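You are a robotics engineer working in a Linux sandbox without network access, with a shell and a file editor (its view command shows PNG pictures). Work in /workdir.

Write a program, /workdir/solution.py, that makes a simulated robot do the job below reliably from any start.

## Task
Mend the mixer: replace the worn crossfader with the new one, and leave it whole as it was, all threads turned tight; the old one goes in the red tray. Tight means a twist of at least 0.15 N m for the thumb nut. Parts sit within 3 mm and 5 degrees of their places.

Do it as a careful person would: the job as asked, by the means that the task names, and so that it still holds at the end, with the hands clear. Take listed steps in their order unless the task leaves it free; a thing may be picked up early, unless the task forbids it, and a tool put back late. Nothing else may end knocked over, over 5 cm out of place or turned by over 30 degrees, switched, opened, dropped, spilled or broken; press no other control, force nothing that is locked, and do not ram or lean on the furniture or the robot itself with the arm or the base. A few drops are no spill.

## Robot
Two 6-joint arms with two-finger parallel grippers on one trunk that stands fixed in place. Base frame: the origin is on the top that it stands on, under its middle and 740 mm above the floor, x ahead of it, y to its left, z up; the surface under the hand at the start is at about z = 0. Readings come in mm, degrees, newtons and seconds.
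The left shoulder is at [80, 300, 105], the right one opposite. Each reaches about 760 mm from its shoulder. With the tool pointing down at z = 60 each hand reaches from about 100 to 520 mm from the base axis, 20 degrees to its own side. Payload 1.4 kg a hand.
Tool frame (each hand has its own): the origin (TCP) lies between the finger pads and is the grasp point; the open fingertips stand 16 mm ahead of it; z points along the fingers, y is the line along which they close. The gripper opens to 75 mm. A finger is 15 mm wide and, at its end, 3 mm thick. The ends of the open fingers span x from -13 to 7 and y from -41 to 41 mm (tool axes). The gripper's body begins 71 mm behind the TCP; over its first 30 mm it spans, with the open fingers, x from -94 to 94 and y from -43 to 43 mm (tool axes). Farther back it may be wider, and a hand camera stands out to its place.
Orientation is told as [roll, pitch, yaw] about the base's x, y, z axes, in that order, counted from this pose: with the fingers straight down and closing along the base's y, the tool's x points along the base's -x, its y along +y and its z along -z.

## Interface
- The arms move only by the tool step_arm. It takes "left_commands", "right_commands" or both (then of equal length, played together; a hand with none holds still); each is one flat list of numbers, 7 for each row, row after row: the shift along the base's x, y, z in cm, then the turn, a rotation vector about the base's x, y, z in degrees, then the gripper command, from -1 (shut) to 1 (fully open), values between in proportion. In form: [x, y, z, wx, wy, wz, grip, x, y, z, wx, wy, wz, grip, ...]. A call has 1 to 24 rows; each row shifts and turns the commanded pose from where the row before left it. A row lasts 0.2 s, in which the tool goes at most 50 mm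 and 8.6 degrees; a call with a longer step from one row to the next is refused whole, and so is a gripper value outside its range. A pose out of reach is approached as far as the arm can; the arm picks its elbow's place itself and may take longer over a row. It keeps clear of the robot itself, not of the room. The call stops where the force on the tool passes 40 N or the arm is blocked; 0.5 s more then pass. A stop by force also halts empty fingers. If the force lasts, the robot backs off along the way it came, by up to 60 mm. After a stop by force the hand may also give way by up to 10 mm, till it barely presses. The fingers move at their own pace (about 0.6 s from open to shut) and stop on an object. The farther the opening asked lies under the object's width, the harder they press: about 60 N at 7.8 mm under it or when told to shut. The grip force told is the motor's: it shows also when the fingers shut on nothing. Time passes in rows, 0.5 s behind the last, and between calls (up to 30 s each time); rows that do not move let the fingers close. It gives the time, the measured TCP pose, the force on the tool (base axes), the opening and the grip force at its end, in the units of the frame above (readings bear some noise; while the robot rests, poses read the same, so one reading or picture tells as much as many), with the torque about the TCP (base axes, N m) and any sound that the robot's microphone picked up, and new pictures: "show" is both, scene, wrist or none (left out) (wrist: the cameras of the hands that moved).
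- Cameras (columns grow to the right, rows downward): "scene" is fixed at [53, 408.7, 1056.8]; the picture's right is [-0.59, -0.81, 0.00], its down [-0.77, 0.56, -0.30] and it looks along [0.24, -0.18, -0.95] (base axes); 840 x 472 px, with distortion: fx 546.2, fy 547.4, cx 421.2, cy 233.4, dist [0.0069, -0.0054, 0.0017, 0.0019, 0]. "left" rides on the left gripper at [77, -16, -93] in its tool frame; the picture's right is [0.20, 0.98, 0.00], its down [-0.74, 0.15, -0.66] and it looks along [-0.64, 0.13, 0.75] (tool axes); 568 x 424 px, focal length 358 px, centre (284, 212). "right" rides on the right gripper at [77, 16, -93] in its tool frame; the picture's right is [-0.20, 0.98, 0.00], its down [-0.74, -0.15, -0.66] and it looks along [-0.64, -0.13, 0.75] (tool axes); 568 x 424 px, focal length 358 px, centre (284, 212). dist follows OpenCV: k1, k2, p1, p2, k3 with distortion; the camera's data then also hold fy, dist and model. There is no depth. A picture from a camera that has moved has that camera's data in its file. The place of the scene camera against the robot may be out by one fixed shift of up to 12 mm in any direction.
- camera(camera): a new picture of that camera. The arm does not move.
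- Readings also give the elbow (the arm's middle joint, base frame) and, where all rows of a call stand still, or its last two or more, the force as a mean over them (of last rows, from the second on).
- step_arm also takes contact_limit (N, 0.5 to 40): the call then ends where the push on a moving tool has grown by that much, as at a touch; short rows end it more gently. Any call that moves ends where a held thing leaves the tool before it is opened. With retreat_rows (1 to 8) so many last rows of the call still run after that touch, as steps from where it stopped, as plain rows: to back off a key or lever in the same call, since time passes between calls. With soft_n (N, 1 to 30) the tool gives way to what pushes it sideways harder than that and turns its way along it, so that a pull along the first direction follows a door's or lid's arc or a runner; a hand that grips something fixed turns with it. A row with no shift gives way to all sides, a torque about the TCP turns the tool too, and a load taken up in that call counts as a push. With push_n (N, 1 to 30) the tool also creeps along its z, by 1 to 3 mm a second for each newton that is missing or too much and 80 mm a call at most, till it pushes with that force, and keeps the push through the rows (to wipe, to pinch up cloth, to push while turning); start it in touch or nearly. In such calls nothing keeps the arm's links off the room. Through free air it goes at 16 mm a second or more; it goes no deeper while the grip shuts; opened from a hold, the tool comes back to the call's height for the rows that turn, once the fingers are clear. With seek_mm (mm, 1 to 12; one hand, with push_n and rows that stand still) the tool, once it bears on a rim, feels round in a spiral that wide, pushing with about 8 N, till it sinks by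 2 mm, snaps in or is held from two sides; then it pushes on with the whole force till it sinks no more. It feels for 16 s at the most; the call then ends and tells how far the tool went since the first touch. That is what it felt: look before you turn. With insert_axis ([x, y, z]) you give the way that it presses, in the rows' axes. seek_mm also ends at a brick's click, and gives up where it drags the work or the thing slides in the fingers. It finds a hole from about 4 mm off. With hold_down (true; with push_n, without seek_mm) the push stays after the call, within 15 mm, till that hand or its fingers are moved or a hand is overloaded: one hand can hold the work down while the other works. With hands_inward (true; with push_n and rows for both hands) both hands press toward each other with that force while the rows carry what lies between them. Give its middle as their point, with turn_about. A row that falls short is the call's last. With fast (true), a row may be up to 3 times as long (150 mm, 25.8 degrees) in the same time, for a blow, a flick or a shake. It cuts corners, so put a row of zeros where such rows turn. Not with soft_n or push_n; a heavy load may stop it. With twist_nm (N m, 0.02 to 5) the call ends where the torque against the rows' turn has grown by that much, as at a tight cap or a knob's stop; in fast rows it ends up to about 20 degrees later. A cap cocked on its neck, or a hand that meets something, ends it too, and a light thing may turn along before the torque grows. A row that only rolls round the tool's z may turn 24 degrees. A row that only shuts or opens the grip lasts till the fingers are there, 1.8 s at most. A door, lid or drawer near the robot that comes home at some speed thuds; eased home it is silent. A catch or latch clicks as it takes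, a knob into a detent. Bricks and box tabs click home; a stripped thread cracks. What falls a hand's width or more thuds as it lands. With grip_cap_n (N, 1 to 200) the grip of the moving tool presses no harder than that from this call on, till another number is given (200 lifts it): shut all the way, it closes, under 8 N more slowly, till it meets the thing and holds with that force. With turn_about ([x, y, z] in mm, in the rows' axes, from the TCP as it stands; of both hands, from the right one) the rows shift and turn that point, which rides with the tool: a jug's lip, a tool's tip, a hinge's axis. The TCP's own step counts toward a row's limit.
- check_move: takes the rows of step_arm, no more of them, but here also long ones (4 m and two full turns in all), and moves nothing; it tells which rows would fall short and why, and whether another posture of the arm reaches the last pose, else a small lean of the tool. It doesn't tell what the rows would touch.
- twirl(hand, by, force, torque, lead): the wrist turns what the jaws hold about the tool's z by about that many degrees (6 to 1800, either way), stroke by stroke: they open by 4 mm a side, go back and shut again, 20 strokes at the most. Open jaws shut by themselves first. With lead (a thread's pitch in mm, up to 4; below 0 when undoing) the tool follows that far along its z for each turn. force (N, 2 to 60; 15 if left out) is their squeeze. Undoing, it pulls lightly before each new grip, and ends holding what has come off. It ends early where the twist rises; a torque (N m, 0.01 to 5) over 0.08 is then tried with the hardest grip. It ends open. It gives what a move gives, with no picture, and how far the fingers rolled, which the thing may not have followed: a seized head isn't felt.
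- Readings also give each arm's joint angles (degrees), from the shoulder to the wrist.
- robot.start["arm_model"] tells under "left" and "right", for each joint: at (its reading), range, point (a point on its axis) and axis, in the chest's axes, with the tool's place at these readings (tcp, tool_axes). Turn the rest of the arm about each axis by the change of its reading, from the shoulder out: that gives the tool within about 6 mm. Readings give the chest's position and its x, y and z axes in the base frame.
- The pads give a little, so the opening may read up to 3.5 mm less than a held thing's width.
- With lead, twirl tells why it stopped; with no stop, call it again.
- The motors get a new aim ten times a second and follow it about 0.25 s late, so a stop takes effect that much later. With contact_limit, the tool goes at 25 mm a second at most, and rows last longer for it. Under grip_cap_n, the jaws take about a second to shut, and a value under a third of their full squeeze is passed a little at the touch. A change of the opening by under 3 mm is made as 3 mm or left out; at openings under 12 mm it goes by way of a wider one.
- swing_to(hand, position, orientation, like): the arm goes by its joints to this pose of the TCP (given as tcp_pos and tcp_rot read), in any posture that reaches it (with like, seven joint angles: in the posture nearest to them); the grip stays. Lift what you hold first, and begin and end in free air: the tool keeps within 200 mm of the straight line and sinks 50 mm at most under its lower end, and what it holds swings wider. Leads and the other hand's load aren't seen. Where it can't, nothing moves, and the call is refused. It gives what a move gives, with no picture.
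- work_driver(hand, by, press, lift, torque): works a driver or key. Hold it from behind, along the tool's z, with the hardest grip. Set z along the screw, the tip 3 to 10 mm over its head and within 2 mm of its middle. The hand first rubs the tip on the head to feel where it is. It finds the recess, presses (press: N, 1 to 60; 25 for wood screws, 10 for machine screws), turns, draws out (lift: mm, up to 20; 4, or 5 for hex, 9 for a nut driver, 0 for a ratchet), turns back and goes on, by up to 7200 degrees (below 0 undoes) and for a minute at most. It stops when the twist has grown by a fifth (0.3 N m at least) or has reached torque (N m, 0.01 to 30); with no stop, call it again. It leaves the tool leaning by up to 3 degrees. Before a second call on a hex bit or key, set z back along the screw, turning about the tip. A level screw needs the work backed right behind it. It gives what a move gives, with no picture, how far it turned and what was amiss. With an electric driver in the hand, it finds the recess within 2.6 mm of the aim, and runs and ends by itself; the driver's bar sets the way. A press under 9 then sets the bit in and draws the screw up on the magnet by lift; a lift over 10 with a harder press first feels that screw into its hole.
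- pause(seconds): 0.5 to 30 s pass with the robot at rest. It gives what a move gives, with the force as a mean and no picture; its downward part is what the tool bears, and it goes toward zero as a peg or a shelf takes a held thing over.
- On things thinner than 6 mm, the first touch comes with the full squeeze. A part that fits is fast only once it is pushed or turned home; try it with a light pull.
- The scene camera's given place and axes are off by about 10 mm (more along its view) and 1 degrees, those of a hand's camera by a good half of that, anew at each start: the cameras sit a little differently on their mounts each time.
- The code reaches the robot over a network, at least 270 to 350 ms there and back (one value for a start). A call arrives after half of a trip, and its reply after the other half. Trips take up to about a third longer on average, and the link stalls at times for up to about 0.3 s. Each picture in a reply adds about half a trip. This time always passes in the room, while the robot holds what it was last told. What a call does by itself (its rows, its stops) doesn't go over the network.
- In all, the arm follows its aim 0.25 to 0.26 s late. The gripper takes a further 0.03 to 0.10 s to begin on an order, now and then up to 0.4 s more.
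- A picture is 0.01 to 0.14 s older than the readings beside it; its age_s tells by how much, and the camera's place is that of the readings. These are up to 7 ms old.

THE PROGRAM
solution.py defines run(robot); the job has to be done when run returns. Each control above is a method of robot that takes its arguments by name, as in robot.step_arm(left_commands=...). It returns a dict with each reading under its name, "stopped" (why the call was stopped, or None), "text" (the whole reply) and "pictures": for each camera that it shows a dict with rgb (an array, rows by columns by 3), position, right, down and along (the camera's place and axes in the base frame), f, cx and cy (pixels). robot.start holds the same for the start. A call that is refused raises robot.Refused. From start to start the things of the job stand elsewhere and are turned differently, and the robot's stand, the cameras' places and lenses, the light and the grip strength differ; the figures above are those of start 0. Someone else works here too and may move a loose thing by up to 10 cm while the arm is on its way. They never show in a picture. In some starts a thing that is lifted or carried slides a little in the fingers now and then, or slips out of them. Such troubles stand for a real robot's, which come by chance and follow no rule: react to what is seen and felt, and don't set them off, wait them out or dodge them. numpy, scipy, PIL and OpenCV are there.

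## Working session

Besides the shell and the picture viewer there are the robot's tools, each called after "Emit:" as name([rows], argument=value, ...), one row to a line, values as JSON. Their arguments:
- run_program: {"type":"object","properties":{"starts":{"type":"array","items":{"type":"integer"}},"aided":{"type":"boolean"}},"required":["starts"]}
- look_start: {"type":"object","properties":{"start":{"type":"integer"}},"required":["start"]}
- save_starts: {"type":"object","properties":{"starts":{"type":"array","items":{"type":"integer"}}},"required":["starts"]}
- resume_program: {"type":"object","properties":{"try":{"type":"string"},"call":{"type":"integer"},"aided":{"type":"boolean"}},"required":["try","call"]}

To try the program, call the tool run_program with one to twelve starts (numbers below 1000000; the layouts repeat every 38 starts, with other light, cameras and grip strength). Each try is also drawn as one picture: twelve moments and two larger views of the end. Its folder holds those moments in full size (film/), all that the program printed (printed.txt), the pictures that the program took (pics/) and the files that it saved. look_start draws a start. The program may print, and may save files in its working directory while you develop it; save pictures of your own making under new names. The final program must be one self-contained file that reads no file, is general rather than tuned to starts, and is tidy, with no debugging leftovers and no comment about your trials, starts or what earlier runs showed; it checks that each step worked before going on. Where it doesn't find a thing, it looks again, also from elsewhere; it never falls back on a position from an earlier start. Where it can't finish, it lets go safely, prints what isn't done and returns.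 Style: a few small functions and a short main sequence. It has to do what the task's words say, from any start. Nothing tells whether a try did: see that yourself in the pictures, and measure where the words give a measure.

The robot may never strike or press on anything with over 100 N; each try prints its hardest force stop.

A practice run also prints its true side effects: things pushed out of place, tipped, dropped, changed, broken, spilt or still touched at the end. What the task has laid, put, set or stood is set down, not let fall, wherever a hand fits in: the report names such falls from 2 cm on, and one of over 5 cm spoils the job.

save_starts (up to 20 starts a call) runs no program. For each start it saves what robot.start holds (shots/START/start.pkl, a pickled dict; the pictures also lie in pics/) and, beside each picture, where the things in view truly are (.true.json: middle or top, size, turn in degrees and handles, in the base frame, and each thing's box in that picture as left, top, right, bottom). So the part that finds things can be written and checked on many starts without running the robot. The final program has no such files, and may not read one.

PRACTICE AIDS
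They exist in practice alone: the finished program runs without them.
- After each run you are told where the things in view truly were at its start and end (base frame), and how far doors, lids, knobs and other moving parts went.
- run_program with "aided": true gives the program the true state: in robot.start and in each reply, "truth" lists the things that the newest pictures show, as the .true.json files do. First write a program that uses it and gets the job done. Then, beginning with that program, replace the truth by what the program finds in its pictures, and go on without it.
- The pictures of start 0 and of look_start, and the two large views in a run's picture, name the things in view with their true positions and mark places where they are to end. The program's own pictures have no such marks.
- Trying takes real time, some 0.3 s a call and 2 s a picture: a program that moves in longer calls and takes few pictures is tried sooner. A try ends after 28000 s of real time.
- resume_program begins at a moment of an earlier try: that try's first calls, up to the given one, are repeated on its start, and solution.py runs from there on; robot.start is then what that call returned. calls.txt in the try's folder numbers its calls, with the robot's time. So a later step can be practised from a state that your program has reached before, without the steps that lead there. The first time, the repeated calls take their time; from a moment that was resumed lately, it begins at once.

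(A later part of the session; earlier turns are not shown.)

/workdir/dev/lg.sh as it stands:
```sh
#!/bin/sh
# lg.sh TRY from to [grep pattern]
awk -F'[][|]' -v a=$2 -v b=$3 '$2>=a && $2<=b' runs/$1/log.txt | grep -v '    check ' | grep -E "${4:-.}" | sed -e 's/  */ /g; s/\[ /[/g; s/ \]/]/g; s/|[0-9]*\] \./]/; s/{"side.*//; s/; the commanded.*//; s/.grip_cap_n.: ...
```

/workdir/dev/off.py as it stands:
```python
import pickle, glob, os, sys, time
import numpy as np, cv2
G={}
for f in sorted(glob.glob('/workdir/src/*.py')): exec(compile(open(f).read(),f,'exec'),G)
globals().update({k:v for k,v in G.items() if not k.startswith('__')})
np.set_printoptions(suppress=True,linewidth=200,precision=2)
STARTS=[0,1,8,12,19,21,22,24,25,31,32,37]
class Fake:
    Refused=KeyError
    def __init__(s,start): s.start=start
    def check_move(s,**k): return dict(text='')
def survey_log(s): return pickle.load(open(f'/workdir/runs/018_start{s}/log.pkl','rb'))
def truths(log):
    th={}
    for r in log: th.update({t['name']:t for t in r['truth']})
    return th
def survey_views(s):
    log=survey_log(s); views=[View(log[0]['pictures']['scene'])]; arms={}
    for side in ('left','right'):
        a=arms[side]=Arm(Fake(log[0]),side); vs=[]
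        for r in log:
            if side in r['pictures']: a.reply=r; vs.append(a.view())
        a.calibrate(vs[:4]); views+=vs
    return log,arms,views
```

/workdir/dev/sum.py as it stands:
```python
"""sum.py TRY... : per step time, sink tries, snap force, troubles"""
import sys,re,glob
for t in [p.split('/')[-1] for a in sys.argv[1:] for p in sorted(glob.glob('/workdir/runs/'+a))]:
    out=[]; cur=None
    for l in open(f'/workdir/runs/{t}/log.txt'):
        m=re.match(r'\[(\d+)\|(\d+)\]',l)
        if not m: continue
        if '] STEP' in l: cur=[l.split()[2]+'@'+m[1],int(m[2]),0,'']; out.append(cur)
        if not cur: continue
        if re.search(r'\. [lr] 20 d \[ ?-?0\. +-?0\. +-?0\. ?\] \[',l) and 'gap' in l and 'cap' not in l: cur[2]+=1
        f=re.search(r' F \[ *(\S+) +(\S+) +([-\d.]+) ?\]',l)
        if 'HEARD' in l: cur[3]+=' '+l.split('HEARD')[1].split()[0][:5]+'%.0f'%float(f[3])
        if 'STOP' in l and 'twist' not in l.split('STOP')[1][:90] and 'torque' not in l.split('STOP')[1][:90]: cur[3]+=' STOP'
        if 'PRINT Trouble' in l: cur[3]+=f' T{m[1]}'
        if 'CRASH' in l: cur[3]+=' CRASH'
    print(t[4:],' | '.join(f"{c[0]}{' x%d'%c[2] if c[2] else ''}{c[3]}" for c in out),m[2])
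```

```bash
cd /workdir && cat src/20_shapes.py | sed -n 60,141p; cat src/55_bench.py
```

```text
def solid(rings, colour, top=None):
    """A body lofted through rings of corners, from the lowest up."""
    return walls(rings, colour) + face(rings[0][::-1], colour) + face(rings[-1], top or colour)


def block(x, y, low, high, length, width, colour, top=None):
    return solid([oblong(x, y, z, length, width) for z in (low, high)], colour, top)


def peg(x, y, low, high, diameter, colour, top=None, corners=20):
    return solid([circle(x, y, z, diameter, corners) for z in (low, high)], colour, top)


def total(shapes):
    return sum(shapes, Shape())


def fingers(gap):
    """The fingers and the front of the gripper's body, in the tool's frame."""
    sections = ((-66, -78.4, 3.9, 25.2), (-52.4, -66.5, 3.2, 25.2), (-10.4, -29.7, 1.1, 7.5), (16, -6.5, -0.2, 2.75))
    shape = Shape()
    for side in (1, -1):
        rings = [np.array([(back, inner, z), (6.8, inner, z), (6.8, outer, z), (back, outer, z)])
                 for z, back, inner, outer in sections]
        shape += solid([((ring + (0, gap / 2, 0)) * (1, side, 1))[::side] for ring in rings], FINGER)
    return shape


def case_shape():
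    """The bare mixer: x runs across it, y to its rear."""
    rim, well, floor = oblong(0, -75, 58, 220, 150), oblong(0, -107, 58, 124, 72), oblong(0, -107, 33.3, 124, 72)
    shape = walls([oblong(0, -75, 5, 220, 150), rim], CASE) + walls([rim, well], DECK) + walls([well, floor], CASE)
    shape += face(floor, BOARD) + block(0, 75, 5, 59.7, 220.4, 150, CASE, PANEL)
    for side in (-1, 1):
        shape += face(oblong(side * 36, -38, 58.05, 3, 52), SLOT) + block(side * 44.25, -107, 34.5, 47, 3, 27.6, WHITE)
        shape += total(block(side * 38.05, y, 34.5, 47, 9.4, 3, WHITE) for y in (-119.3, -94.7))
        for k, colour in enumerate([SILVER] * 3 + [RED]):
            knob = [circle(side * 52.1, 35.5 + 31 * k, z, diameter, 12) for z, diameter in ((61, 15), (75.4, 10.8))]
            shape += solid(knob, BLACK, colour)
        for k, colour in enumerate([(30, 90, 40)] * 5 + [(110, 90, 20)] * 2 + [(110, 25, 25)] * 2):
            shape += face(oblong(side * 6.5, 30 + 10 * k, 59.8, 6.6, 5.9), colour)
    return shape


def plate_shape():
    shape = block(0, 0, 0, 3, 218, 147, SILVER) + face(oblong(0, -32, 3.05, 58, 5), SLOT)
    marks = np.arange(-4, 5) * 6.25
    shape += Shape(lines=[np.array([(x, -38, 3.05), (x, -48.5, 3.05)]) for x in marks])
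    for side in (-1, 1):
        shape += block(side * 94.3, 27.6, 3, 19.9, 10.8, 63.7, BLACK)
        shape += face(oblong(side * 36, 36.8, 3.05, 5.1, 56), SLOT) + face(oblong(side * 85, -47, 3.05, 8, 8), SLOT)
        shape += Shape(lines=[np.array([(side * 36 + k * x, 36.85 + y, 3.05) for x in (5.5, 16.5)])
                              for y in marks for k in (-1, 1)])
    return shape


def nut_shape():
    return peg(0, 0, 0.35, 4.7, 14, BLACK, corners=16) + peg(0, 0, 4.7, 15.65, 23, BLACK, corners=24)


def loose_nut_shape():
    """A nut off its stud: its hole shows, and its flats are lighter than its knurl."""
    shape = peg(0, 0, 0.3, 15.7, 6.4, HOLE, corners=12)
    for low, high, diameter in ((0.35, 4.7, 14), (4.7, 15.65, 23)):
        rings = [circle(0, 0, z, diameter, 24) for z in (low, high)]
        shape += walls(rings, KNURL) + face(rings[0][::-1], FLAT) + face(rings[1], FLAT)
    return shape


def fader_shape(colour):
    body = block(0, 0, 0, 2, 80, 19, MAT) + block(0, 0, 2, 21.7, 83.6, 19.6, colour)
    return body + face(oblong(0, 0, 21.75, 54, 3), SLOT) + block(0, 0, 21.7, 38, 7.8, 2, SILVER)


def tray_shape():
    rim = circle(0, 0, 25, 20, 12) @ pose(yaw=-15)[:3, :3]
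    rim[:, :2] += np.sign(rim[:, :2]) * (65, 45)
    return solid([rim * (0.93, 0.9, 0), rim], RED)


PALM = block(-30, 0, -100, -66, 96, 110, FINGER)


# ---------------------------------------------------------------- room on the bench

class Site(namedtuple("Site", "places bonus host grips", defaults=[()])):
    """Places to choose from, in the frame of the thing that hosts them, if any; and grips, if not the usual ones."""

    @property
    def frame(self):
        return self.host.place if self.host else UPRIGHT

    def thinned(self, most):
        if len(self.places) <= most:
            return self
        kept = np.random.default_rng(0).permutation(len(self.places))[:most]
        return self._replace(places=self.places[kept], bonus=self.bonus[kept])


def robot_parts(arm, other):
    """What one arm has to keep clear of: the camera's mast, its own foot and the other arm at rest."""
    mast = [Thing("mast", size, place=pose(-40, -5)) for size in ((100, 100, 70), (50, 50, 800))]
    return mast + [Thing("foot", (80, 80, 135), place=arm.base), Thing("arm", (260, 120, 600), place=other.base @ pose(70))]


class Bench:
    """Where the mat is free, and how far points are from what is known or may be in the way."""
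    CORNER, CELL, COUNT = np.array([-600, -900]), 5, 360

    def __init__(self, views, things, fixtures):
        self.things, self.fixtures = things, fixtures
        known = [(thing.shape, thing.place) for thing in things]
        across, along = np.meshgrid(*[np.arange(self.COUNT) * self.CELL] * 2)
        self.cells = np.dstack([across + self.CORNER[0], along + self.CORNER[1], 0 * across])
        tally = np.zeros(across.shape)
        for view in views:
            ahead = apply(inv(view.camera), self.cells)[..., 2] > 0
            weight = 1 / (1 + (norm(self.cells[..., :2] - view.camera[:2, 3], axis=-1) / 250) ** 4) if view.hand else 0.04
            tally += ahead * weight * view.overhead(view.votes(MAT, known), pose(*self.CORNER), self.CELL, self.COUNT)
        under_part = np.min([thing.distance(self.cells) for thing in things if thing.seat is not None], 0) < 45
        mat = (cv2.medianBlur((tally > 0.05).astype(np.uint8), 3) > 0) | under_part
        beside = self.room(self.cells[..., None, :])
        self.mat, self.open = self.depth(mat), self.depth(mat | (beside < 50) | ((beside < 150) & (tally > -0.05)))

    def depth(self, region):
        """How far each cell lies inside a region; below 0 outside it."""
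        inside, outside = (cv2.distanceTransform(part.astype(np.uint8), cv2.DIST_L2, 5) for part in (region, ~region))
        return (inside - outside) * self.CELL

    def least(self, chart, points):
        cells = np.clip((points[..., :2] - self.CORNER) / self.CELL + 0.5, 0, self.COUNT - 1).astype(int)
        return chart[cells[..., 1], cells[..., 0]].min(-1)

    def room(self, points, skipped=()):
        return np.min([thing.distance(points).min(-1) for thing in self.things + self.fixtures if thing not in skipped], 0)

    def comfort(self, points, skipped=()):
        """Up to 25 for sets of points well clear of everything; below 0 where they may touch."""
        room = np.minimum(self.room(points, skipped) - 5, 25)
        return np.minimum(room, 5) + np.clip(room - 5, 0, 20) * 0.5 * (1 + np.clip(self.least(self.open, points) / 30, -1, 1))

    def under(self, thing):
        """The known thing that a thing lies or leans on, or None."""
        points = (thing.middle + 0.8 * (apply(thing.place, thing.points) - thing.middle)) * (1, 1, 0)
        hosts = [other for other in self.things if other is not thing and not other.small and other.size[1] >= thing.size[1]]
        return next((other for other in hosts if other.distance(points + (0, 0, other.middle[2])).min() < -2), None)

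    def spots(self, thing, rest, base, near, skipped):
        """The places on the mat around an arm's base at which a thing would lie well, best near a point."""
        cells = self.cells[::4, ::4][self.mat[::4, ::4] > thing.size.min() / 2 + 12]
        cells = cells[norm(cells - base[:3, 3], axis=1) < 480 + thing.size.max() / 3]
        places = np.tile([pose(yaw=yaw) @ rest for yaw in range(0, 360, 15)], (len(cells), 1, 1, 1))
        places[..., :3, 3] += cells[:, None]
        places = places.reshape(-1, 4, 4)
        points = apply(places, thing.points)
        margin = np.minimum(self.least(self.mat, points), self.room(points, [thing, skipped]) - 10)
        offsets = (places[:, :2, 3] - base[:2, 3]) @ (1, 1j)
        swings = np.abs(np.angle(offsets / ((near[:2] - base[:2, 3]) @ (1, 1j)), deg=True))
        handy = np.interp(np.abs(offsets), (100, 200, 380, 480), (0, 10, 10, 2)) - np.interp(swings, (50, 180), (0, 25))
        bonus = np.interp(margin, (0, 10, 35), (-30, 10, 35)) + handy - 0.03 * norm(places[:, :2, 3] - near[:2], axis=1)
        return Site(places[margin > 0], bonus[margin > 0], None)
```

```bash
cd /workdir && W=150 sh dev/lg.sh 043_start133 1100 2700 'PRINT|STEP|plan|locate|SINKS' | cut -c1-130 | head -110
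```

```text
[1105|2311] plan red cap w13.5 lean0 to [60. 80. 0.] roll -13->-13
[1115|2328] locate red cap at [59.8 83.7 5.6] up [-0. 0. 1.] hd -76 truth []
[1119|2328] plan red cap w13.5 lean0 to [60. 80. 0.] roll -13->-13
[1121|2348] locate red cap at [61.5 84.1 5.2] up [-0. 0. 1.] hd -75 truth []
[1135|2376] plan red cap w13.5 lean0 to [60. 80. 0.] roll -13->-13
[1145|2393] locate red cap at [59.5 82.5 6.1] up [-0. 0. 1.] hd -75 truth []
[1149|2393] plan red cap w13.5 lean0 to [60. 80. 0.] roll -13->-13
[1151|2413] locate red cap at [60.5 84. 5.] up [-0. 0. 1.] hd -75 truth []
[1164|2436] plan red cap w13.5 lean0 to [60. 80. 0.] roll -13->-13
[1174|2454] locate red cap at [60.5 83.3 5.3] up [-0. 0. 1.] hd -76 truth []
[1178|2454] plan red cap w13.5 lean0 to [60. 80. 0.] roll -13->-13
[1180|2475] locate red cap at [62.6 83.6 5.7] up [-0. 0. 1.] hd -76 truth []
[1195|2505] plan red cap w13.5 lean0 to [60. 80. 0.] roll -13->-13
[1205|2522] locate red cap at [60.4 83.1 5.2] up [-0. 0. 1.] hd -76 truth []
[1209|2522] plan red cap w13.5 lean0 to [60. 80. 0.] roll -13->-13
[1211|2541] locate red cap at [61.2 83.4 5.8] up [-0. 0. 1.] hd -75 truth []
[1225|2567] plan red cap w13.5 lean0 to [60. 80. 0.] roll -12->-13
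[1235|2584] locate red cap at [63. 81.6 7.6] up [-0. 0. 1.] hd -77 truth []
[1239|2584] plan red cap w13.5 lean0 to [60. 80. 0.] roll -12->-13
[1241|2606] locate red cap at [64. 84.4 3.8] up [-0. 0. 1.] hd -76 truth []
[1254|2632] plan red cap w13.5 lean0 to [60. 80. 0.] roll -13->-13
[1264|2649] locate red cap at [60.5 82.5 5.4] up [-0. 0. 1.] hd -76 truth []
[1268|2649] plan red cap w13.5 lean0 to [60. 80. 0.] roll -13->-13
[1270|2668] locate red cap at [61.8 83.7 3.8] up [-0. 0. 1.] hd -75 truth []
[1283|2693] plan red cap w13.5 lean0 to [60. 80. 0.] roll -13->-13
[1293|2711] locate red cap at [60.3 81.4 6.5] up [-0. 0. 1.] hd -76 truth []
[1293|2711] PRINT Trouble: the red cap does not stand.
[1298|2722] locate red cap at [59.6 84.3 6.7] up [-0. 0. 1.] hd -76 truth []
[1486|2722] plan red cap w13.5 lean0 to [60. 80. 0.] roll -12->-13
[1488|2816] locate red cap at [61.4 81.8 6.5] up [-0. 0. 1.] hd -76 truth []
[1502|2843] plan red cap w13.5 lean0 to [60. 80. 0.] roll -12->-13
[1512|2861] locate red cap at [61. 79.9 7.3] up [-0. 0. 1.] hd -77 truth []
[1516|2861] plan red cap w13.5 lean0 to [60. 80. 0.] roll -12->-13
[1518|2883] locate red cap at [61.8 81.1 6.5] up [-0. 0. 1.] hd -76 truth []
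[1531|2905] plan red cap w13.5 lean0 to [60. 80. 0.] roll -12->-13
[1541|2923] locate red cap at [59.9 80.9 7.2] up [0. 0. 1.] hd -75 truth []
[1545|2923] plan red cap w13.5 lean0 to [60. 80. 0.] roll -13->-13
[1547|2945] locate red cap at [61. 82.3 6.1] up [-0. 0. 1.] hd -75 truth []
[1560|2967] plan red cap w13.5 lean0 to [60. 80. 0.] roll -13->-13
[1570|2985] locate red cap at [59.9 82.3 5.4] up [0. 0. 1.] hd -76 truth []
[1574|2985] plan red cap w13.5 lean0 to [60. 80. 0.] roll -13->-13
[1576|3006] locate red cap at [61.3 81.3 7.4] up [-0. 0. 1.] hd -77 truth []
[1589|3029] plan red cap w13.5 lean0 to [60. 80. 0.] roll -12->-13
[1599|3046] locate red cap at [60.1 81.7 6.7] up [-0. 0. 1.] hd -75 truth []
[1603|3046] plan red cap w13.5 lean0 to [60. 80. 0.] roll -13->-13
[1605|3068] locate red cap at [62.1 83. 4.7] up [-0. 0. 1.] hd -75 truth []
[1618|3093] plan red cap w13.5 lean0 to [60. 80. 0.] roll -13->-13
[1628|3111] locate red cap at [60.4 82.4 6.1] up [0. 0. 1.] hd -76 truth []
[1632|3111] plan red cap w13.5 lean0 to [60. 80. 0.] roll -13->-13
[1634|3137] locate red cap at [61.9 82.7 6.1] up [0. 0. 1.] hd -76 truth []
[1647|3160] plan red cap w13.5 lean0 to [60. 80. 0.] roll -13->-13
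[1657|3177] locate red cap at [59.3 82.5 6.3] up [0. 0. 1.] hd -75 truth []
[1661|3177] plan red cap w13.5 lean0 to [60. 80. 0.] roll -13->-13
[1663|3199] locate red cap at [61. 83.1 6.3] up [0. 0. 1.] hd -75 truth []
[1677|3224] plan red cap w13.5 lean0 to [60. 80. 0.] roll -13->-13
[1686|3241] locate red cap at [60.1 79.5 8.1] up [0. 0. 1.] hd -76 truth []
[1690|3241] plan red cap w13.5 lean0 to [60. 80. 0.] roll -13->-13
[1692|3263] locate red cap at [61.8 81.8 5.3] up [-0. 0. 1.] hd -76 truth []
[1705|3286] plan red cap w13.5 lean0 to [60. 80. 0.] roll -13->-13
[1715|3303] locate red cap at [61.7 82.3 5.7] up [-0. 0. 1.] hd -75 truth []
[1719|3303] plan red cap w13.5 lean0 to [60. 80. 0.] roll -13->-13
[1721|3324] locate red cap at [62.4 82. 6.8] up [-0. 0. 1.] hd -76 truth []
[1734|3348] plan red cap w13.5 lean0 to [60. 80. 0.] roll -13->-13
[1742|3363] locate red cap at [60.2 80.1 10.1] up [-0. 0. 1.] hd -76 truth []
[1746|3363] plan red cap w13.5 lean0 to [60. 80. 0.] roll -13->-13
[1748|3383] locate red cap at [61.6 82.7 6.1] up [-0. 0. 1.] hd -75 truth []
[1762|3409] plan red cap w13.5 lean0 to [60. 80. 0.] roll -13->-13
[1772|3427] locate red cap at [61.3 80.9 6.9] up [0. 0. 1.] hd -75 truth []
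[1772|3427] PRINT Trouble: the red cap does not stand.
[1777|3437] locate red cap at [60.4 83.1 6.9] up [0. 0. 1.] hd -76 truth []
[1843|3495] plan red cap w13.400000000000004 lean0 to [-40. 140. 0.] roll -12->97
[1846|3520] locate red cap at [63.4 82.4 4.] up [-0. 0. 1.] hd -75 truth []
[2220|3546] plan red cap w13.400000000000004 lean0 to [80. -100. 0.] roll -13->-98
[2232|3698] locate red cap at [80.7 -98.3 5.7] up [0. 0. 1.] hd 13 truth []
[2357|3698] plan red cap w13.5 lean10 to [60. -100. 0.] roll -88->-98
[2359|3777] locate red cap at [80.7 -97.5 6.5] up [-0. 0. 1.] hd 13 truth []
[2372|3799] plan red cap w13.5 lean10 to [60. -100. 0.] roll -87->-98
[2382|3817] locate red cap at [62.4 -98.2 8.4] up [0. 0. 1.] hd 30 truth []
[2446|3817] plan red cap w13.5 lean10 to [60. -100. 0.] roll -99->-98
[2448|3870] locate red cap at [63.6 -97.5 8.] up [0. 0. 1.] hd 29 truth []
[2461|3892] plan red cap w13.5 lean10 to [60. -100. 0.] roll -99->-98
[2471|3910] locate red cap at [61. -100.1 7.6] up [0. 0. 1.] hd 30 truth []
[2475|3910] plan red cap w13.5 lean10 to [60. -100. 0.] roll -98->-98
[2477|3944] locate red cap at [62.2 -99.6 7.9] up [0. 0. 1.] hd 30 truth []
[2491|3970] plan red cap w13.5 lean10 to [60. -100. 0.] roll -98->-98
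[2501|3987] locate red cap at [61.4 -97.8 7.7] up [0. 0. 1.] hd 30 truth []
[2505|3987] plan red cap w13.5 lean10 to [60. -100. 0.] roll -99->-98
[2507|4020] locate red cap at [61.7 -97.3 7.6] up [0. 0. 1.] hd 30 truth []
[2520|4043] plan red cap w13.5 lean10 to [60. -100. 0.] roll -99->-98
[2522|4047] PRINT Trouble: stopped in row 9 (right hand): the held thing left the tool
[2529|4060] locate red cap at [14.2 -183.7 4.] up [-0. -1. 0.] hd -48 truth []
```

```bash
cd /workdir && W=150 sh dev/lg.sh 043_start133 0 1106 'PRINT|STEP|red cap' | grep -v "track\|inspect\|find\|feel" | cut -c1-130 | head -50; W=190 sh dev/lg.sh 043_start133 1115 1122 | cut -c1-190; grep -n "check" dev/rec.py | head
```

```text
[19|76] STEP 0 stand_up new crossfader 
[103|214] STEP 1 pull_off left cap 
[130|266] STEP 2 pull_off right cap 
[155|321] STEP 3 pull_off red cap 
[157|321] plan red cap w13.5 lean0 to [80. 60. 0.] roll 40->4
[168|353] plan red cap w13.5 lean0 to [80. 60. 0.] roll 41->4
[180|374] locate red cap at [80.7 59.1 -1.3] up [0. -0. 1.] hd -90 truth []
[182|374] STEP 4 unscrew left nut 
[244|626] STEP 5 unscrew right nut 
[305|871] STEP 6 lift_off face plate 
[332|928] PRINT Trouble: a pose is out of reach.
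[342|942] STEP 7 scrap worn crossfader 
[368|998] STEP 8 press_on new crossfader 
[399|1061] STEP 9 lay_on face plate 
[430|1141] STEP 10 screw_on left nut 
[517|1455] STEP 11 screw_on right nut 
[533|1484] PRINT Trouble: a pose is out of reach.
[691|1830] STEP 12 press_on left cap 
[730|1901] STEP 13 press_on right cap 
[779|2004] STEP 14 press_on red cap 
[783|2004] plan red cap w13.5 lean0 to [240.3 146.1 61.4] roll 4->41
[786|2013] locate red cap at [81. 59.1 -0.5] up [0. -0. 1.] hd -90 truth []
[791|2022] PRINT Trouble: a pose is out of reach.
[796|2031] locate red cap at [82.3 53.6 -2.7] up [0. -0. 1.] hd -90 truth []
[863|2073] plan red cap w13.5 lean0 to [60. 80. 0.] roll -3->-13
[866|2086] locate red cap at [89.8 80.7 4.2] up [-0. 0. 1.] hd -90 truth []
[948|2086] plan red cap w13.5 lean0 to [60. 80. 0.] roll -4->-13
[950|2136] locate red cap at [90.5 80.5 3.] up [-0. 0. 1.] hd -89 truth []
[963|2161] plan red cap w13.5 lean0 to [60. 80. 0.] roll -5->-13
[973|2179] locate red cap at [59.8 82.8 4.9] up [-0. 0. 1.] hd -75 truth []
[1061|2179] plan red cap w13.5 lean0 to [60. 80. 0.] roll -13->-13
[1063|2227] locate red cap at [61.4 83. 5.9] up [-0. 0. 1.] hd -75 truth []
[1076|2252] plan red cap w13.5 lean0 to [60. 80. 0.] roll -13->-13
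[1086|2269] locate red cap at [61.1 83.1 6.3] up [-0. 0. 1.] hd -76 truth []
[1090|2269] plan red cap w13.5 lean0 to [60. 80. 0.] roll -13->-13
[1092|2288] locate red cap at [62. 83.9 5.8] up [-0. 0. 1.] hd -76 truth []
[1105|2311] plan red cap w13.5 lean0 to [60. 80. 0.] roll -13->-13
 L('STEP', k, st[0].__name__, st[1].name, _json.dumps(dict(side=arm.side, tcp=list(arm.read('tcp_pos'))))); return _attempt0(hands
[1115] r 6 d [-0.1 0.4 49.9] [0. 0. 0.] -> [59.7 81.5 70.6] [0.1 0.1 105.] gap 31.7 F [0.6 -0.3 -0.5] Tz 0.01 PIC 
[1115|2328] find red cap 1 (array([59.8, 83.7, 5.6]), -76, np.float64(1.0))
[1115|2328] locate red cap at [59.8 83.7 5.6] up [-0. 0. 1.] hd -76 truth []
[1119|2328] plan red cap w13.5 lean0 to [60. 80. 0.] roll -13->-13
[1121] r 16 d [0.2 1.9 16.1] [0.2 0. -0.7] -> [59.3 84.3 92.] [-0.1 -0.6 104.3] gap 31.7 F [-0.4 -0.6 1.1] Tz 0.01 PIC 
[1121|2348] find red cap 1 (array([61.5, 84.1, 5.2]), -75, np.float64(1.0))
[1121|2348] locate red cap at [61.5 84.1 5.2] up [-0. 0. 1.] hd -75 truth []
[1122] r 13 d [2.2 -0.3 -47.8] [-0.6 -0.1 0.5] -> [61.4 83.8 42.2] [-0.1 0.2 104.8] gap 31.7 F [-0.7 -0.5 -1.1] Tz 0.03 
27:            if n == 'check_move' and 'every' not in r['text']: L('   check', r['text'][:150])
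```

```bash
cd /workdir && W=230 sh dev/lg.sh 043_start133 783 868 | cut -c1-230 | awk '!seen[substr($0,index($0,"check"),60)]++ || $0 !~ /check/' | head -60; grep -c check runs/043_start133/log.txt; sed -n 786,800p runs/043_start133/calls.txt | cut -c1-250
```

```text
[783|2004] plan red cap w13.5 lean0 to [240.3 146.1 61.4] roll 4->41
[785] l 24 d [-126.9 -17.5 -53.] [1.9 -2.6 -93.9] -> [80.8 57.3 81.9] [-0.2 -0.3 -90.3] gap 31.3 F [0.8 0.3 0.] Tz 0.0 
[786] l 4 d [-0.1 0.7 0.2] [0.4 -0.4 0.1] -> [81.1 57.5 81.9] [-0.2 -0.2 -90.2] gap 31.3 F [0. -0.6 0.4] Tz 0.0 PIC 
[786|2013] find red cap 1 (array([81. , 59.1, -0.5]), -90, np.float64(1.0))
[786|2013] locate red cap at [81. 59.1 -0.5] up [0. -0. 1.] hd -90 truth []
[787] l 13 d [0. 1.6 -43.3] [0.2 -0.2 -0.2] -> [80.5 59.4 39.3] [0.2 0.1 -90.5] gap 31.3 F [-0.1 -0.1 -0.4] Tz 0.03 
[788] l 1 d [0. 0. -5.] [0. 0. 0.] -> [81. 58.7 34.9] [0.2 -0.2 -90.4] gap 31.3 F [-1. -2.4 0.5] Tz 0.0 
[789] l 1 d [0. 0. -5.] [0.3 0. -0.1] -> [81.1 58.4 30.4] [0.2 -0.3 -90.4] gap 31.3 F [0.1 0.3 0.6] Tz 0.01 
[790] l 1 d [0. 0. -5.] [0.3 0. 0.] -> [81.1 58.9 24.7] [0.2 0.2 -90.3] gap 31.3 F [-0.7 -0.2 2.1] Tz 0.03 
[791] l 1 d [0. 0. -5.] [-0.1 0. -0.2] -> [80.8 58.9 24.7] [0.2 0.2 -90.4] gap 31.3 F [0.6 0.1 0.9] Tz -0.01 [('left hand out of reach, approached as far as the arm can', "row 1 (row 1: the arm would meet the robot's body; short b
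[791|2022] PRINT Trouble: a pose is out of reach.
[792] l 1 d [0.9 -0.3 -0.6] [-0.3 -0.2 -0.7] -> [81.5 59.1 23.3] [0.2 0.1 -91.1] gap 31.3 F [0.1 0. 0.] Tz 0.01 
[794] l 6 d [0. 0.1 50.1] [0. 0. 0.] -> [81.7 60.1 70.5] [0.1 0.6 -91.4] gap 31.3 F [-0.9 0.1 -0.4] Tz 0.01 PIC 
[796] l 20 d [-10. 110. 78.4] [-0.7 0.2 6.3] -> [71.6 168.7 151.5] [0.2 -0.6 -85.1] gap 74.9 F [0.6 0.2 0.] Tz 0.01 PIC 
[796|2031] find red cap 1 (array([82.3, 53.6, -2.7]), -90, np.float64(1.0))
[796|2031] locate red cap at [82.3 53.6 -2.7] up [0. -0. 1.] hd -90 truth []
[858] l 24 d [217.8 112.9 -1.3] [0.6 0.2 80.4] -> [290.4 280.9 149.] [0.4 0.2 -4.8] gap 74.9 F [2.1 -0.9 1.4] Tz 0.03 
[859] l 18 d [-109.3 18.7 -0.2] [-0. 0. 4.7] -> [179.9 300.8 148.7] [0.2 0.3 0.2] gap 74.9 F [0.8 0.1 0.8] Tz -0.03 PIC 
[863|2073] plan red cap w13.5 lean0 to [60. 80. 0.] roll -3->-13
[865] r 24 d [-99.3 354.6 -72.4] [-0.8 1.2 90.2] -> [82.2 54. 81.3] [1.2 0.1 90.2] gap 31.7 F [-1.4 -2.7 -0.7] Tz -0.02 
[866] r 9 d [-0.8 2.2 0.4] [1. -1.1 -0.5] -> [83. 56. 78.2] [0.3 -0.4 89.5] gap 31.7 F [0. -1.7 0.6] Tz -0.01 PIC 
[866|2086] find red cap 1 (array([89.8, 80.7, 4.2]), 90, np.float64(1.0))
[866|2086] locate red cap at [89.8 80.7 4.2] up [-0. 0. 1.] hd -90 truth []
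1474
786 2012.9 s step_arm
787 2018.0 s step_arm
788 2019.0 s step_arm
789 2020.1 s step_arm
790 2021.1 s step_arm
791 2022.1 s step_arm
792 2023.2 s step_arm
793 2023.5 s check_move
794 2025.5 s step_arm
795 2026.0 s check_move
796 2030.8 s step_arm
797 2032.8 s check_move
798 2033.2 s check_move
799 2033.5 s check_move
800 2033.9 s check_move
```

```bash
cd /workdir && grep -n -A8 "^\[796|2031\] locate" runs/043_start133/log.txt | cut -c1-260; awk '/^\[796\|2031\] locate/,/^\[858\]/' runs/043_start133/log.txt | grep check | cut -c1-120 | sed -E 's/[0-9]+/N/g' | sort | uniq -c | sort -rn | head; awk '/^\[973\|2179\] locate/,/^\[1061/' runs/043_start133/log.txt | grep check | cut -c1-140 | sed -E 's/[0-9]+/N/g' | sort | uniq -c | sort -rn | head -5; cat dev/offck.py
```

```text
898:[796|2031] locate red cap at [82.3 53.6 -2.7] up [ 0. -0.  1.] hd -90 truth []
899-[797|2031]    check left hand would fall short: row 13 (row 13: the arm would meet the robot's body; short by 46.0 mm and 0.0 degrees; no clear posture reaches the last p
900-[798|2031]    check left hand would fall short: row 15 (row 15: the arm would meet the robot's body; short by 43.0 mm and 0.0 degrees; no clear posture reaches the last p
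901-[799|2031]    check left hand would fall short: row 11 (row 11: the arm would meet the robot's body; short by 46.0 mm and 0.0 degrees; no clear posture reaches the last p
902-[800|2031]    check left hand would fall short: row 12 (row 12: the arm would meet the robot's body; short by 46.0 mm and 0.0 degrees; no clear posture reaches the last p
903-[801|2031]    check left hand would fall short: row 13 (row 13: the arm would meet the robot's body; short by 46.0 mm and 0.0 degrees; no clear posture reaches the last p
904-[802|2031]    check left hand would fall short: row 13 (row 13: the arm would meet the robot's body; short by 46.0 mm and 0.0 degrees; no clear posture reaches the last p
905-[803|2031]    check left hand would fall short: row 15 (row 15: the arm would meet the robot's body; short by 45.0 mm and 0.0 degrees; no clear posture reaches the last p
906-[804|2031]    check left hand would fall short: row 14 (row 14: the arm would meet the robot's body; short by 46.0 mm and 0.0 degrees; no clear posture reaches the last p
    161 [N|N]    check right hand would fall short: row N (row N: the arm would meet the robot's body; short by N.N mm 
     99 [N|N]    check left hand would fall short: row N, N, N, N, N, N, N, N, N (row N: the arm would meet the 
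     61 [N|N]    check right hand would fall short: row N, N, N, N, N, N, N, N, N, N, N, N (row N: the arm wo
     53 [N|N]    check left hand would fall short: row N (row N: the arm would meet the robot's body; short by N.N mm a
     51 [N|N]    check right hand would fall short: row N, N, N, N, N, N, N, N, N, N, N, N, N (row N: the ar
     50 [N|N]    check right hand would fall short: row N, N, N, N, N, N, N, N, N, N, N (row N: the arm would 
     50 [N|N]    check left hand would fall short: row N, N, N, N, N, N, N, N, N, N (row N: the arm would meet 
     50 [N|N]    check left hand would fall short: row N, N, N, N, N, N, N, N (row N: the arm would meet the robo
     46 [N|N]    check left hand would fall short: row N, N, N, N, N, N, N, N, N, N, N (row N: the arm would m
     45 [N|N]    check right hand would fall short: row N, N, N, N, N, N, N, N, N, N, N, N, N, N, N (row N
     19 [N|N]    check left hand would fall short: row N, N, N, N, N, N, N, N, N, N, N (row N: the arm would meet the other arm; s
     17 [N|N]    check left hand would fall short: row N, N, N, N, N, N, N, N, N, N, N, N (row N: the arm would meet the other ar
      8 [N|N]    check left hand would fall short: row N, N, N, N, N, N, N, N, N, N, N (row N: the arm would meet the other arm; sh
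      7 [N|N]    check left hand would fall short: row N, N, N, N, N, N, N, N, N, N (row N: the arm would meet the other arm; short
      6 [N|N]    check left hand would fall short: row N, N, N, N, N, N, N, N, N, N, N, N, N (row N: the arm would meet the othe
"""offline checkpoint loader: hand, helper, tray, fader = ck(TRY, step)"""
import sys; sys.path.insert(0,'/workdir/dev')
from off import *
def ck(t,k):
    d=pickle.load(open(f'/workdir/runs/{t}/ck{k:02d}.pkl','rb')); robot=Fake(pickle.load(open('/workdir/shots/0/start.pkl','rb')))
    arms=[Arm(robot,s) for s in (d['side'],'left' if d['side']=='right' else 'right')]
    mixer,tray,fader=Mixer(),red_tray(),crossfader("new crossfader",BLUE,BLUE); al=[mixer,tray,fader,mixer.fader,mixer.plate,*mixer.nuts,*mixer.caps]
    for th,p,r in zip(al,d['places'],d['raised']): th.place,th.raised=p,r
    things=[al[i] for i in d['loose']]; mixer.parts=[al[i] for i in d['parts']]; hands=[]
    for a,b,h in zip(arms,arms[::-1],d['hands']):
        a.mount=h['mount']; bench=Bench.__new__(Bench); bench.things,bench.fixtures=things,robot_parts(a,b); xx,yy=np.meshgrid(*[np.arange(360)*5]*2); bench.cells=np.dstack([xx-600,yy-900,0*xx]); bench.mat,bench.open=h['mat'].astype(np.float32),h['open'].astype(np.float32)
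        hands.append(Hand(a,bench,mixer))
    hands[0].helper,hands[1].helper=hands[::-1]
    for th,l in zip(al,d.get("lost",[])): th.lost=l
    return hands[0],hands[1],tray,fader
def why(h,th,g,site=None):
    site=site or h.site_of(th); tools=h.tools(th,site,g); sl=[h.arm.slack(pose(z=l)@tools).min() for l in (0,20,45,75)]; pts=apply(tools,hand_points(g.opening))
    return f"w{g.width} lean{g.lean} slack {np.round(sl)} down {tools[0,0,2,2]:.2f} room {h.bench.room(pts,[th,site.host]).min():.0f} body {h.bench.room(pts[...,16:,:],[th]).min():.0f} low {pts[...,4:,2].min():.0f} rate {h.rate(th,site,g)[0]:.0f}"
```

```bash
cd /workdir && for t in 043_start107 043_start108 043_start133 043_start105 043_start136 043_start122 043_start99 043_start115 043_start120; do echo "$t: other-arm $(grep -c 'other arm' runs/$t/log.txt) body $(grep -c "robot's body" runs/$t/log.txt)"; done; W=150 sh dev/lg.sh 043_start133 19 103 'PRINT|STEP|plan|locate|check' | cut -c1-120 | uniq -w 6 -c | head -30
```

```text
043_start107: other-arm 4 body 226
043_start108: other-arm 0 body 52
043_start133: other-arm 305 body 1155
043_start105: other-arm 0 body 0
043_start136: other-arm 0 body 24
043_start122: other-arm 0 body 0
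043_start99: other-arm 0 body 0
043_start115: other-arm 0 body 0
043_start120: other-arm 0 body 0
      2 [19|76] locate mixer at [248.7 36.7 3.5] up [0. 0. 1.] hd -176 truth []
      1 [52|94] plan new crossfader w21.4 lean0 to [377.2 330.6 10.] roll -31->-10
      1 [55|116] locate new crossfader at [80.2 -100.1 20.4] up [-0. -1. -0.] hd 128 truth []
      1 [62|135] plan new crossfader w21.4 lean0 to [377.2 330.6 10.] roll -31->-10
      1 [75|159] locate new crossfader at [379.6 326.7 9.] up [0. -1. -0.] hd -166 truth []
      1 [79|159] plan new crossfader w7.8 lean30 to [479.2 182.9 2.8] roll 52->63
      1 [82|175] locate new crossfader at [374.4 327.8 5.6] up [0. -1. -0.] hd -166 truth []
      1 [88|190] plan new crossfader w7.8 lean30 to [479.2 182.9 2.8] roll 52->63
      1 [101|214] locate new crossfader at [481.5 176.7 1.4] up [0. -0. 1.] hd -164 truth []
      1 [103|214] STEP 1 pull_off left cap 
```

```bash
cd /workdir && python3 dev/sum.py '043_*' | cut -c1-260 | head -70
```

```text
start105 0@19 thud-1 STOP T60 | 1@69 pop-3 | 2@98 pop-2 | 3@127 pop-1 | 4@155 | 5@217 | 6@282 | 7@311 pop-0 | 8@339 x1 T349 snap17 | 9@388 x1 | 10@422 x11 T529 T562 | 11@660 x1 | 12@746 x1 snap17 | 13@789 x2 STOP T850 snap25 | 14@923 x1 snap22 2621
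start107 0@19 T94 | 1@251 pop-1 thud0 STOP T267 | 2@335 pop-1 | 3@363 pop1 | 4@404 | 5@468 | 6@636 | 7@665 pop-1 | 8@689 x1 snap23 | 9@730 x1 | 10@760 x2 | 11@851 x1 | 12@946 x1 snap17 | 13@990 x1 snap13 | 14@1035 x1 snap27 2668
start108 0@19 | 1@84 pop-2 | 2@111 pop-1 | 3@136 pop-0 | 4@162 | 5@225 | 6@288 | 7@320 pop-1 | 8@347 x1 snap22 | 9@382 x1 STOP T426 | 10@512 x1 | 11@606 x1 | 12@694 x1 snap25 | 13@737 x1 snap18 | 14@776 x1 snap29 2164
start114 0@19 | 1@48 pop-2 | 2@78 pop2 | 3@107 pop-1 | 4@134 | 5@197 | 6@259 | 7@288 pop-2 | 8@313 x1 snap1 | 9@354 x1 | 10@387 x1 | 11@475 x1 | 12@563 x1 snap25 | 13@624 x1 snap16 | 14@669 x1 snap15 1998
start115 0@19 T61 | 1@121 pop1 | 2@150 pop-2 | 3@177 pop-1 thud2 STOP T193 | 4@202 | 5@263 | 6@326 | 7@355 pop1 | 8@380 x1 snap19 | 9@416 x1 | 10@450 x1 | 11@538 x1 | 12@626 x1 snap23 | 13@672 x2 snap28 | 14@723 x1 snap22 2221
start116 0@19 | 1@139 pop-2 | 2@167 pop-0 | 3@193 pop1 | 4@219 | 5@280 | 6@344 | 7@372 pop-2 | 8@397 x1 snap16 | 9@428 x1 | 10@462 x1 | 11@550 x1 | 12@638 x1 snap22 | 13@679 x1 snap16 | 14@721 x1 snap17 1987
start120 0@19 | 1@73 pop-1 | 2@101 pop-1 | 3@129 pop-2 | 4@155 | 5@216 | 6@278 | 7@306 pop-2 | 8@329 x1 T344 snap19 | 9@382 x1 | 10@415 x1 | 11@499 x1 | 12@586 x1 snap18 | 13@629 x1 snap24 | 14@671 x1 snap13 1992
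start122 0@19 | 1@72 pop2 | 2@100 pop-0 | 3@129 pop0 | 4@157 | 5@222 | 6@290 | 7@322 pop-1 | 8@354 x1 snap17 | 9@386 x1 | 10@420 x1 | 11@508 x1 | 12@599 x3 snap27 | 13@653 x2 T660 snap22 | 14@714 x1 snap21 2117
start133 0@19 | 1@103 pop-0 | 2@130 pop-2 | 3@155 pop1 | 4@182 | 5@244 | 6@305 T332 | 7@342 pop-1 | 8@368 x1 snap15 | 9@399 x1 | 10@430 x1 | 11@517 x1 T533 | 12@691 x1 snap14 | 13@730 x3 snap16 | 14@779 T791 T1293 T1772 STOP T2522 CRASH 4416
start136 0@19 | 1@132 pop-0 | 2@161 pop0 | 3@191 pop-0 | 4@219 | 5@284 | 6@348 | 7@377 pop-2 | 8@402 x1 snap20 | 9@454 x1 | 10@487 x1 T504 | 11@594 x1 T611 | 12@702 x1 snap20 | 13@746 x1 snap26 | 14@791 x1 snap24 2273
start151 0@19 T30 T49 T107 T124 | 1@183 pop-2 | 2@210 pop-2 | 3@239 pop0 | 4@269 T287 T307 T326 | 5@404 | 6@468 | 7@495 pop-3 | 8@521 x1 snap15 | 9@558 x4 | 10@615 x2 T666 T717 T768 T810 STOP T876 T928 T947 T999 T1051 T1102 3350
start99 0@19 | 1@79 pop-2 | 2@111 pop0 | 3@139 pop-1 | 4@167 | 5@230 | 6@294 | 7@324 pop-0 | 8@351 x1 snap22 | 9@403 x2 | 10@443 x1 T459 | 11@564 x1 | 12@653 x1 snap15 | 13@699 x1 snap13 | 14@745 x2 snap16 2168
```

```bash
cd /workdir && W=200 sh dev/lg.sh 043_start108 396 432 | cut -c1-200 | head -60
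```

```text
[396] l 24 d [-201.8 24.6 3.7] [-0.2 1.3 -68.1] -> [-64.7 232.1 152.9] [-0.6 -0.8 -119.5] gap 29.0 F [0.5 -0.5 -0.8] Tz -0.01 
[397] l 24 d [-82.5 -26.5 -60.7] [1.6 3.9 58.9] -> [-149.2 204.4 93.1] [-4.4 0.5 -60.] gap 29.0 F [-1.9 -1.2 0.3] Tz 0.04 
[398] l 1 d [0. 0. 0.] [0. 0. 0.] -> [-149.4 204.7 93.2] [-4.4 0.5 -60.1] gap 29.0 F [-0.5 1. -0.1] Tz -0.01 PIC 
[398|1119] find face plate 1 (array([-237.6, 163.1, 17.5]), -150, np.float64(1.0))
[398|1119] locate face plate at [-237.6 163.1 17.5] up [0.1 -0. 1.] hd -150 truth []
[399] l 14 d [1. -1.1 -36.] [0.2 -0. 0.1] -> [-148.6 204.3 57.5] [-4.3 0.6 -60.2] gap 29.0 F [-0.5 -0.2 0.] Tz -0.05 PIC 
[399|1124] track face plate True q=0.74 moved [1.2 1.1 0.1 -0.1 -0.1 -0.1] miss [-87.9 -40.1 -39.8]
[400] l 13 d [-0.3 -0.4 -25.] [-0.1 -0. -0.] -> [-148.6 203.5 32.4] [-4.2 0.5 -60.1] gap 29.0 F [-1.4 -0.8 0.9] Tz -0.04 PIC 
[400|1127] track face plate True q=0.70 moved [1. -0.4 -0.3 0. -0.1 0.1] miss [-86.9 -39.7 -15.]
[401] l 1 d [0. 0. 0.] [0. 0. 0.] -> [-148.5 203.7 32.4] [-4.2 0.5 -60.1] gap 11.8 F [0.3 0.2 0.1] Tz -0.02 {cap200} 
[402] l 6 d [-0.1 0. 55.] [0. 0. 0.] -> [-140.8 207.7 79.3] [-1.5 0.5 -60.1] gap 11.8 F [-0.1 -0.3 -3.9] Tz -0.01 
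[413|1131] plan face plate w11.6 lean0 to [262.1 240.9 53.6] roll -83->73
[425] l 24 d [137. -7.6 67.5] [-4.3 -3.7 -63.7] -> [-41.8 198.4 154.8] [-8.1 -5. -117.5] gap 11.8 F [-9.4 2.9 -2.9] Tz 0.75 
[426] l 24 d [221.1 54.5 3.9] [0.3 -0.7 87.4] -> [92.4 186.1 157.9] [-23.4 1.5 -49.1] gap 13.0 F [-5.3 -0.2 -3.9] Tz -0.65 STOP stopped in row 20 (left hand): the force on the tool passed its limit at
[426|1148] PRINT Trouble: stopped in row 20 (left hand): the force on the tool passed its limit at 50 N (the readings are from after the stop)
[427] l 1 d [0. -0.4 -0.3] [0. 0.1 0.] -> [93.5 187.2 157.2] [-22.6 1.9 -48.5] gap 12.5 F [-4. -0.2 -5.1] Tz -0.63 
[428] l 1 d [0. 0. 0.] [0. -5. 0.] -> [91.4 189.3 159.2] [-19.1 0.1 -47.8] gap 11.8 F [-1.6 2.5 -2.8] Tz -0.45 
[430] l 3 d [-0.4 -15. 8.2] [0. 0.1 0.] -> [95.7 184.6 164.8] [-16.3 -0.2 -49.3] gap 11.8 F [0.3 7.5 -2.6] Tz -0.59 
[431] l 1 d [0. 0. 0.] [0. 0. 0.] -> [95.7 184.7 164.8] [-16.3 -0.2 -49.2] gap 11.8 F [1.1 5.9 -1.2] Tz -0.6 
```

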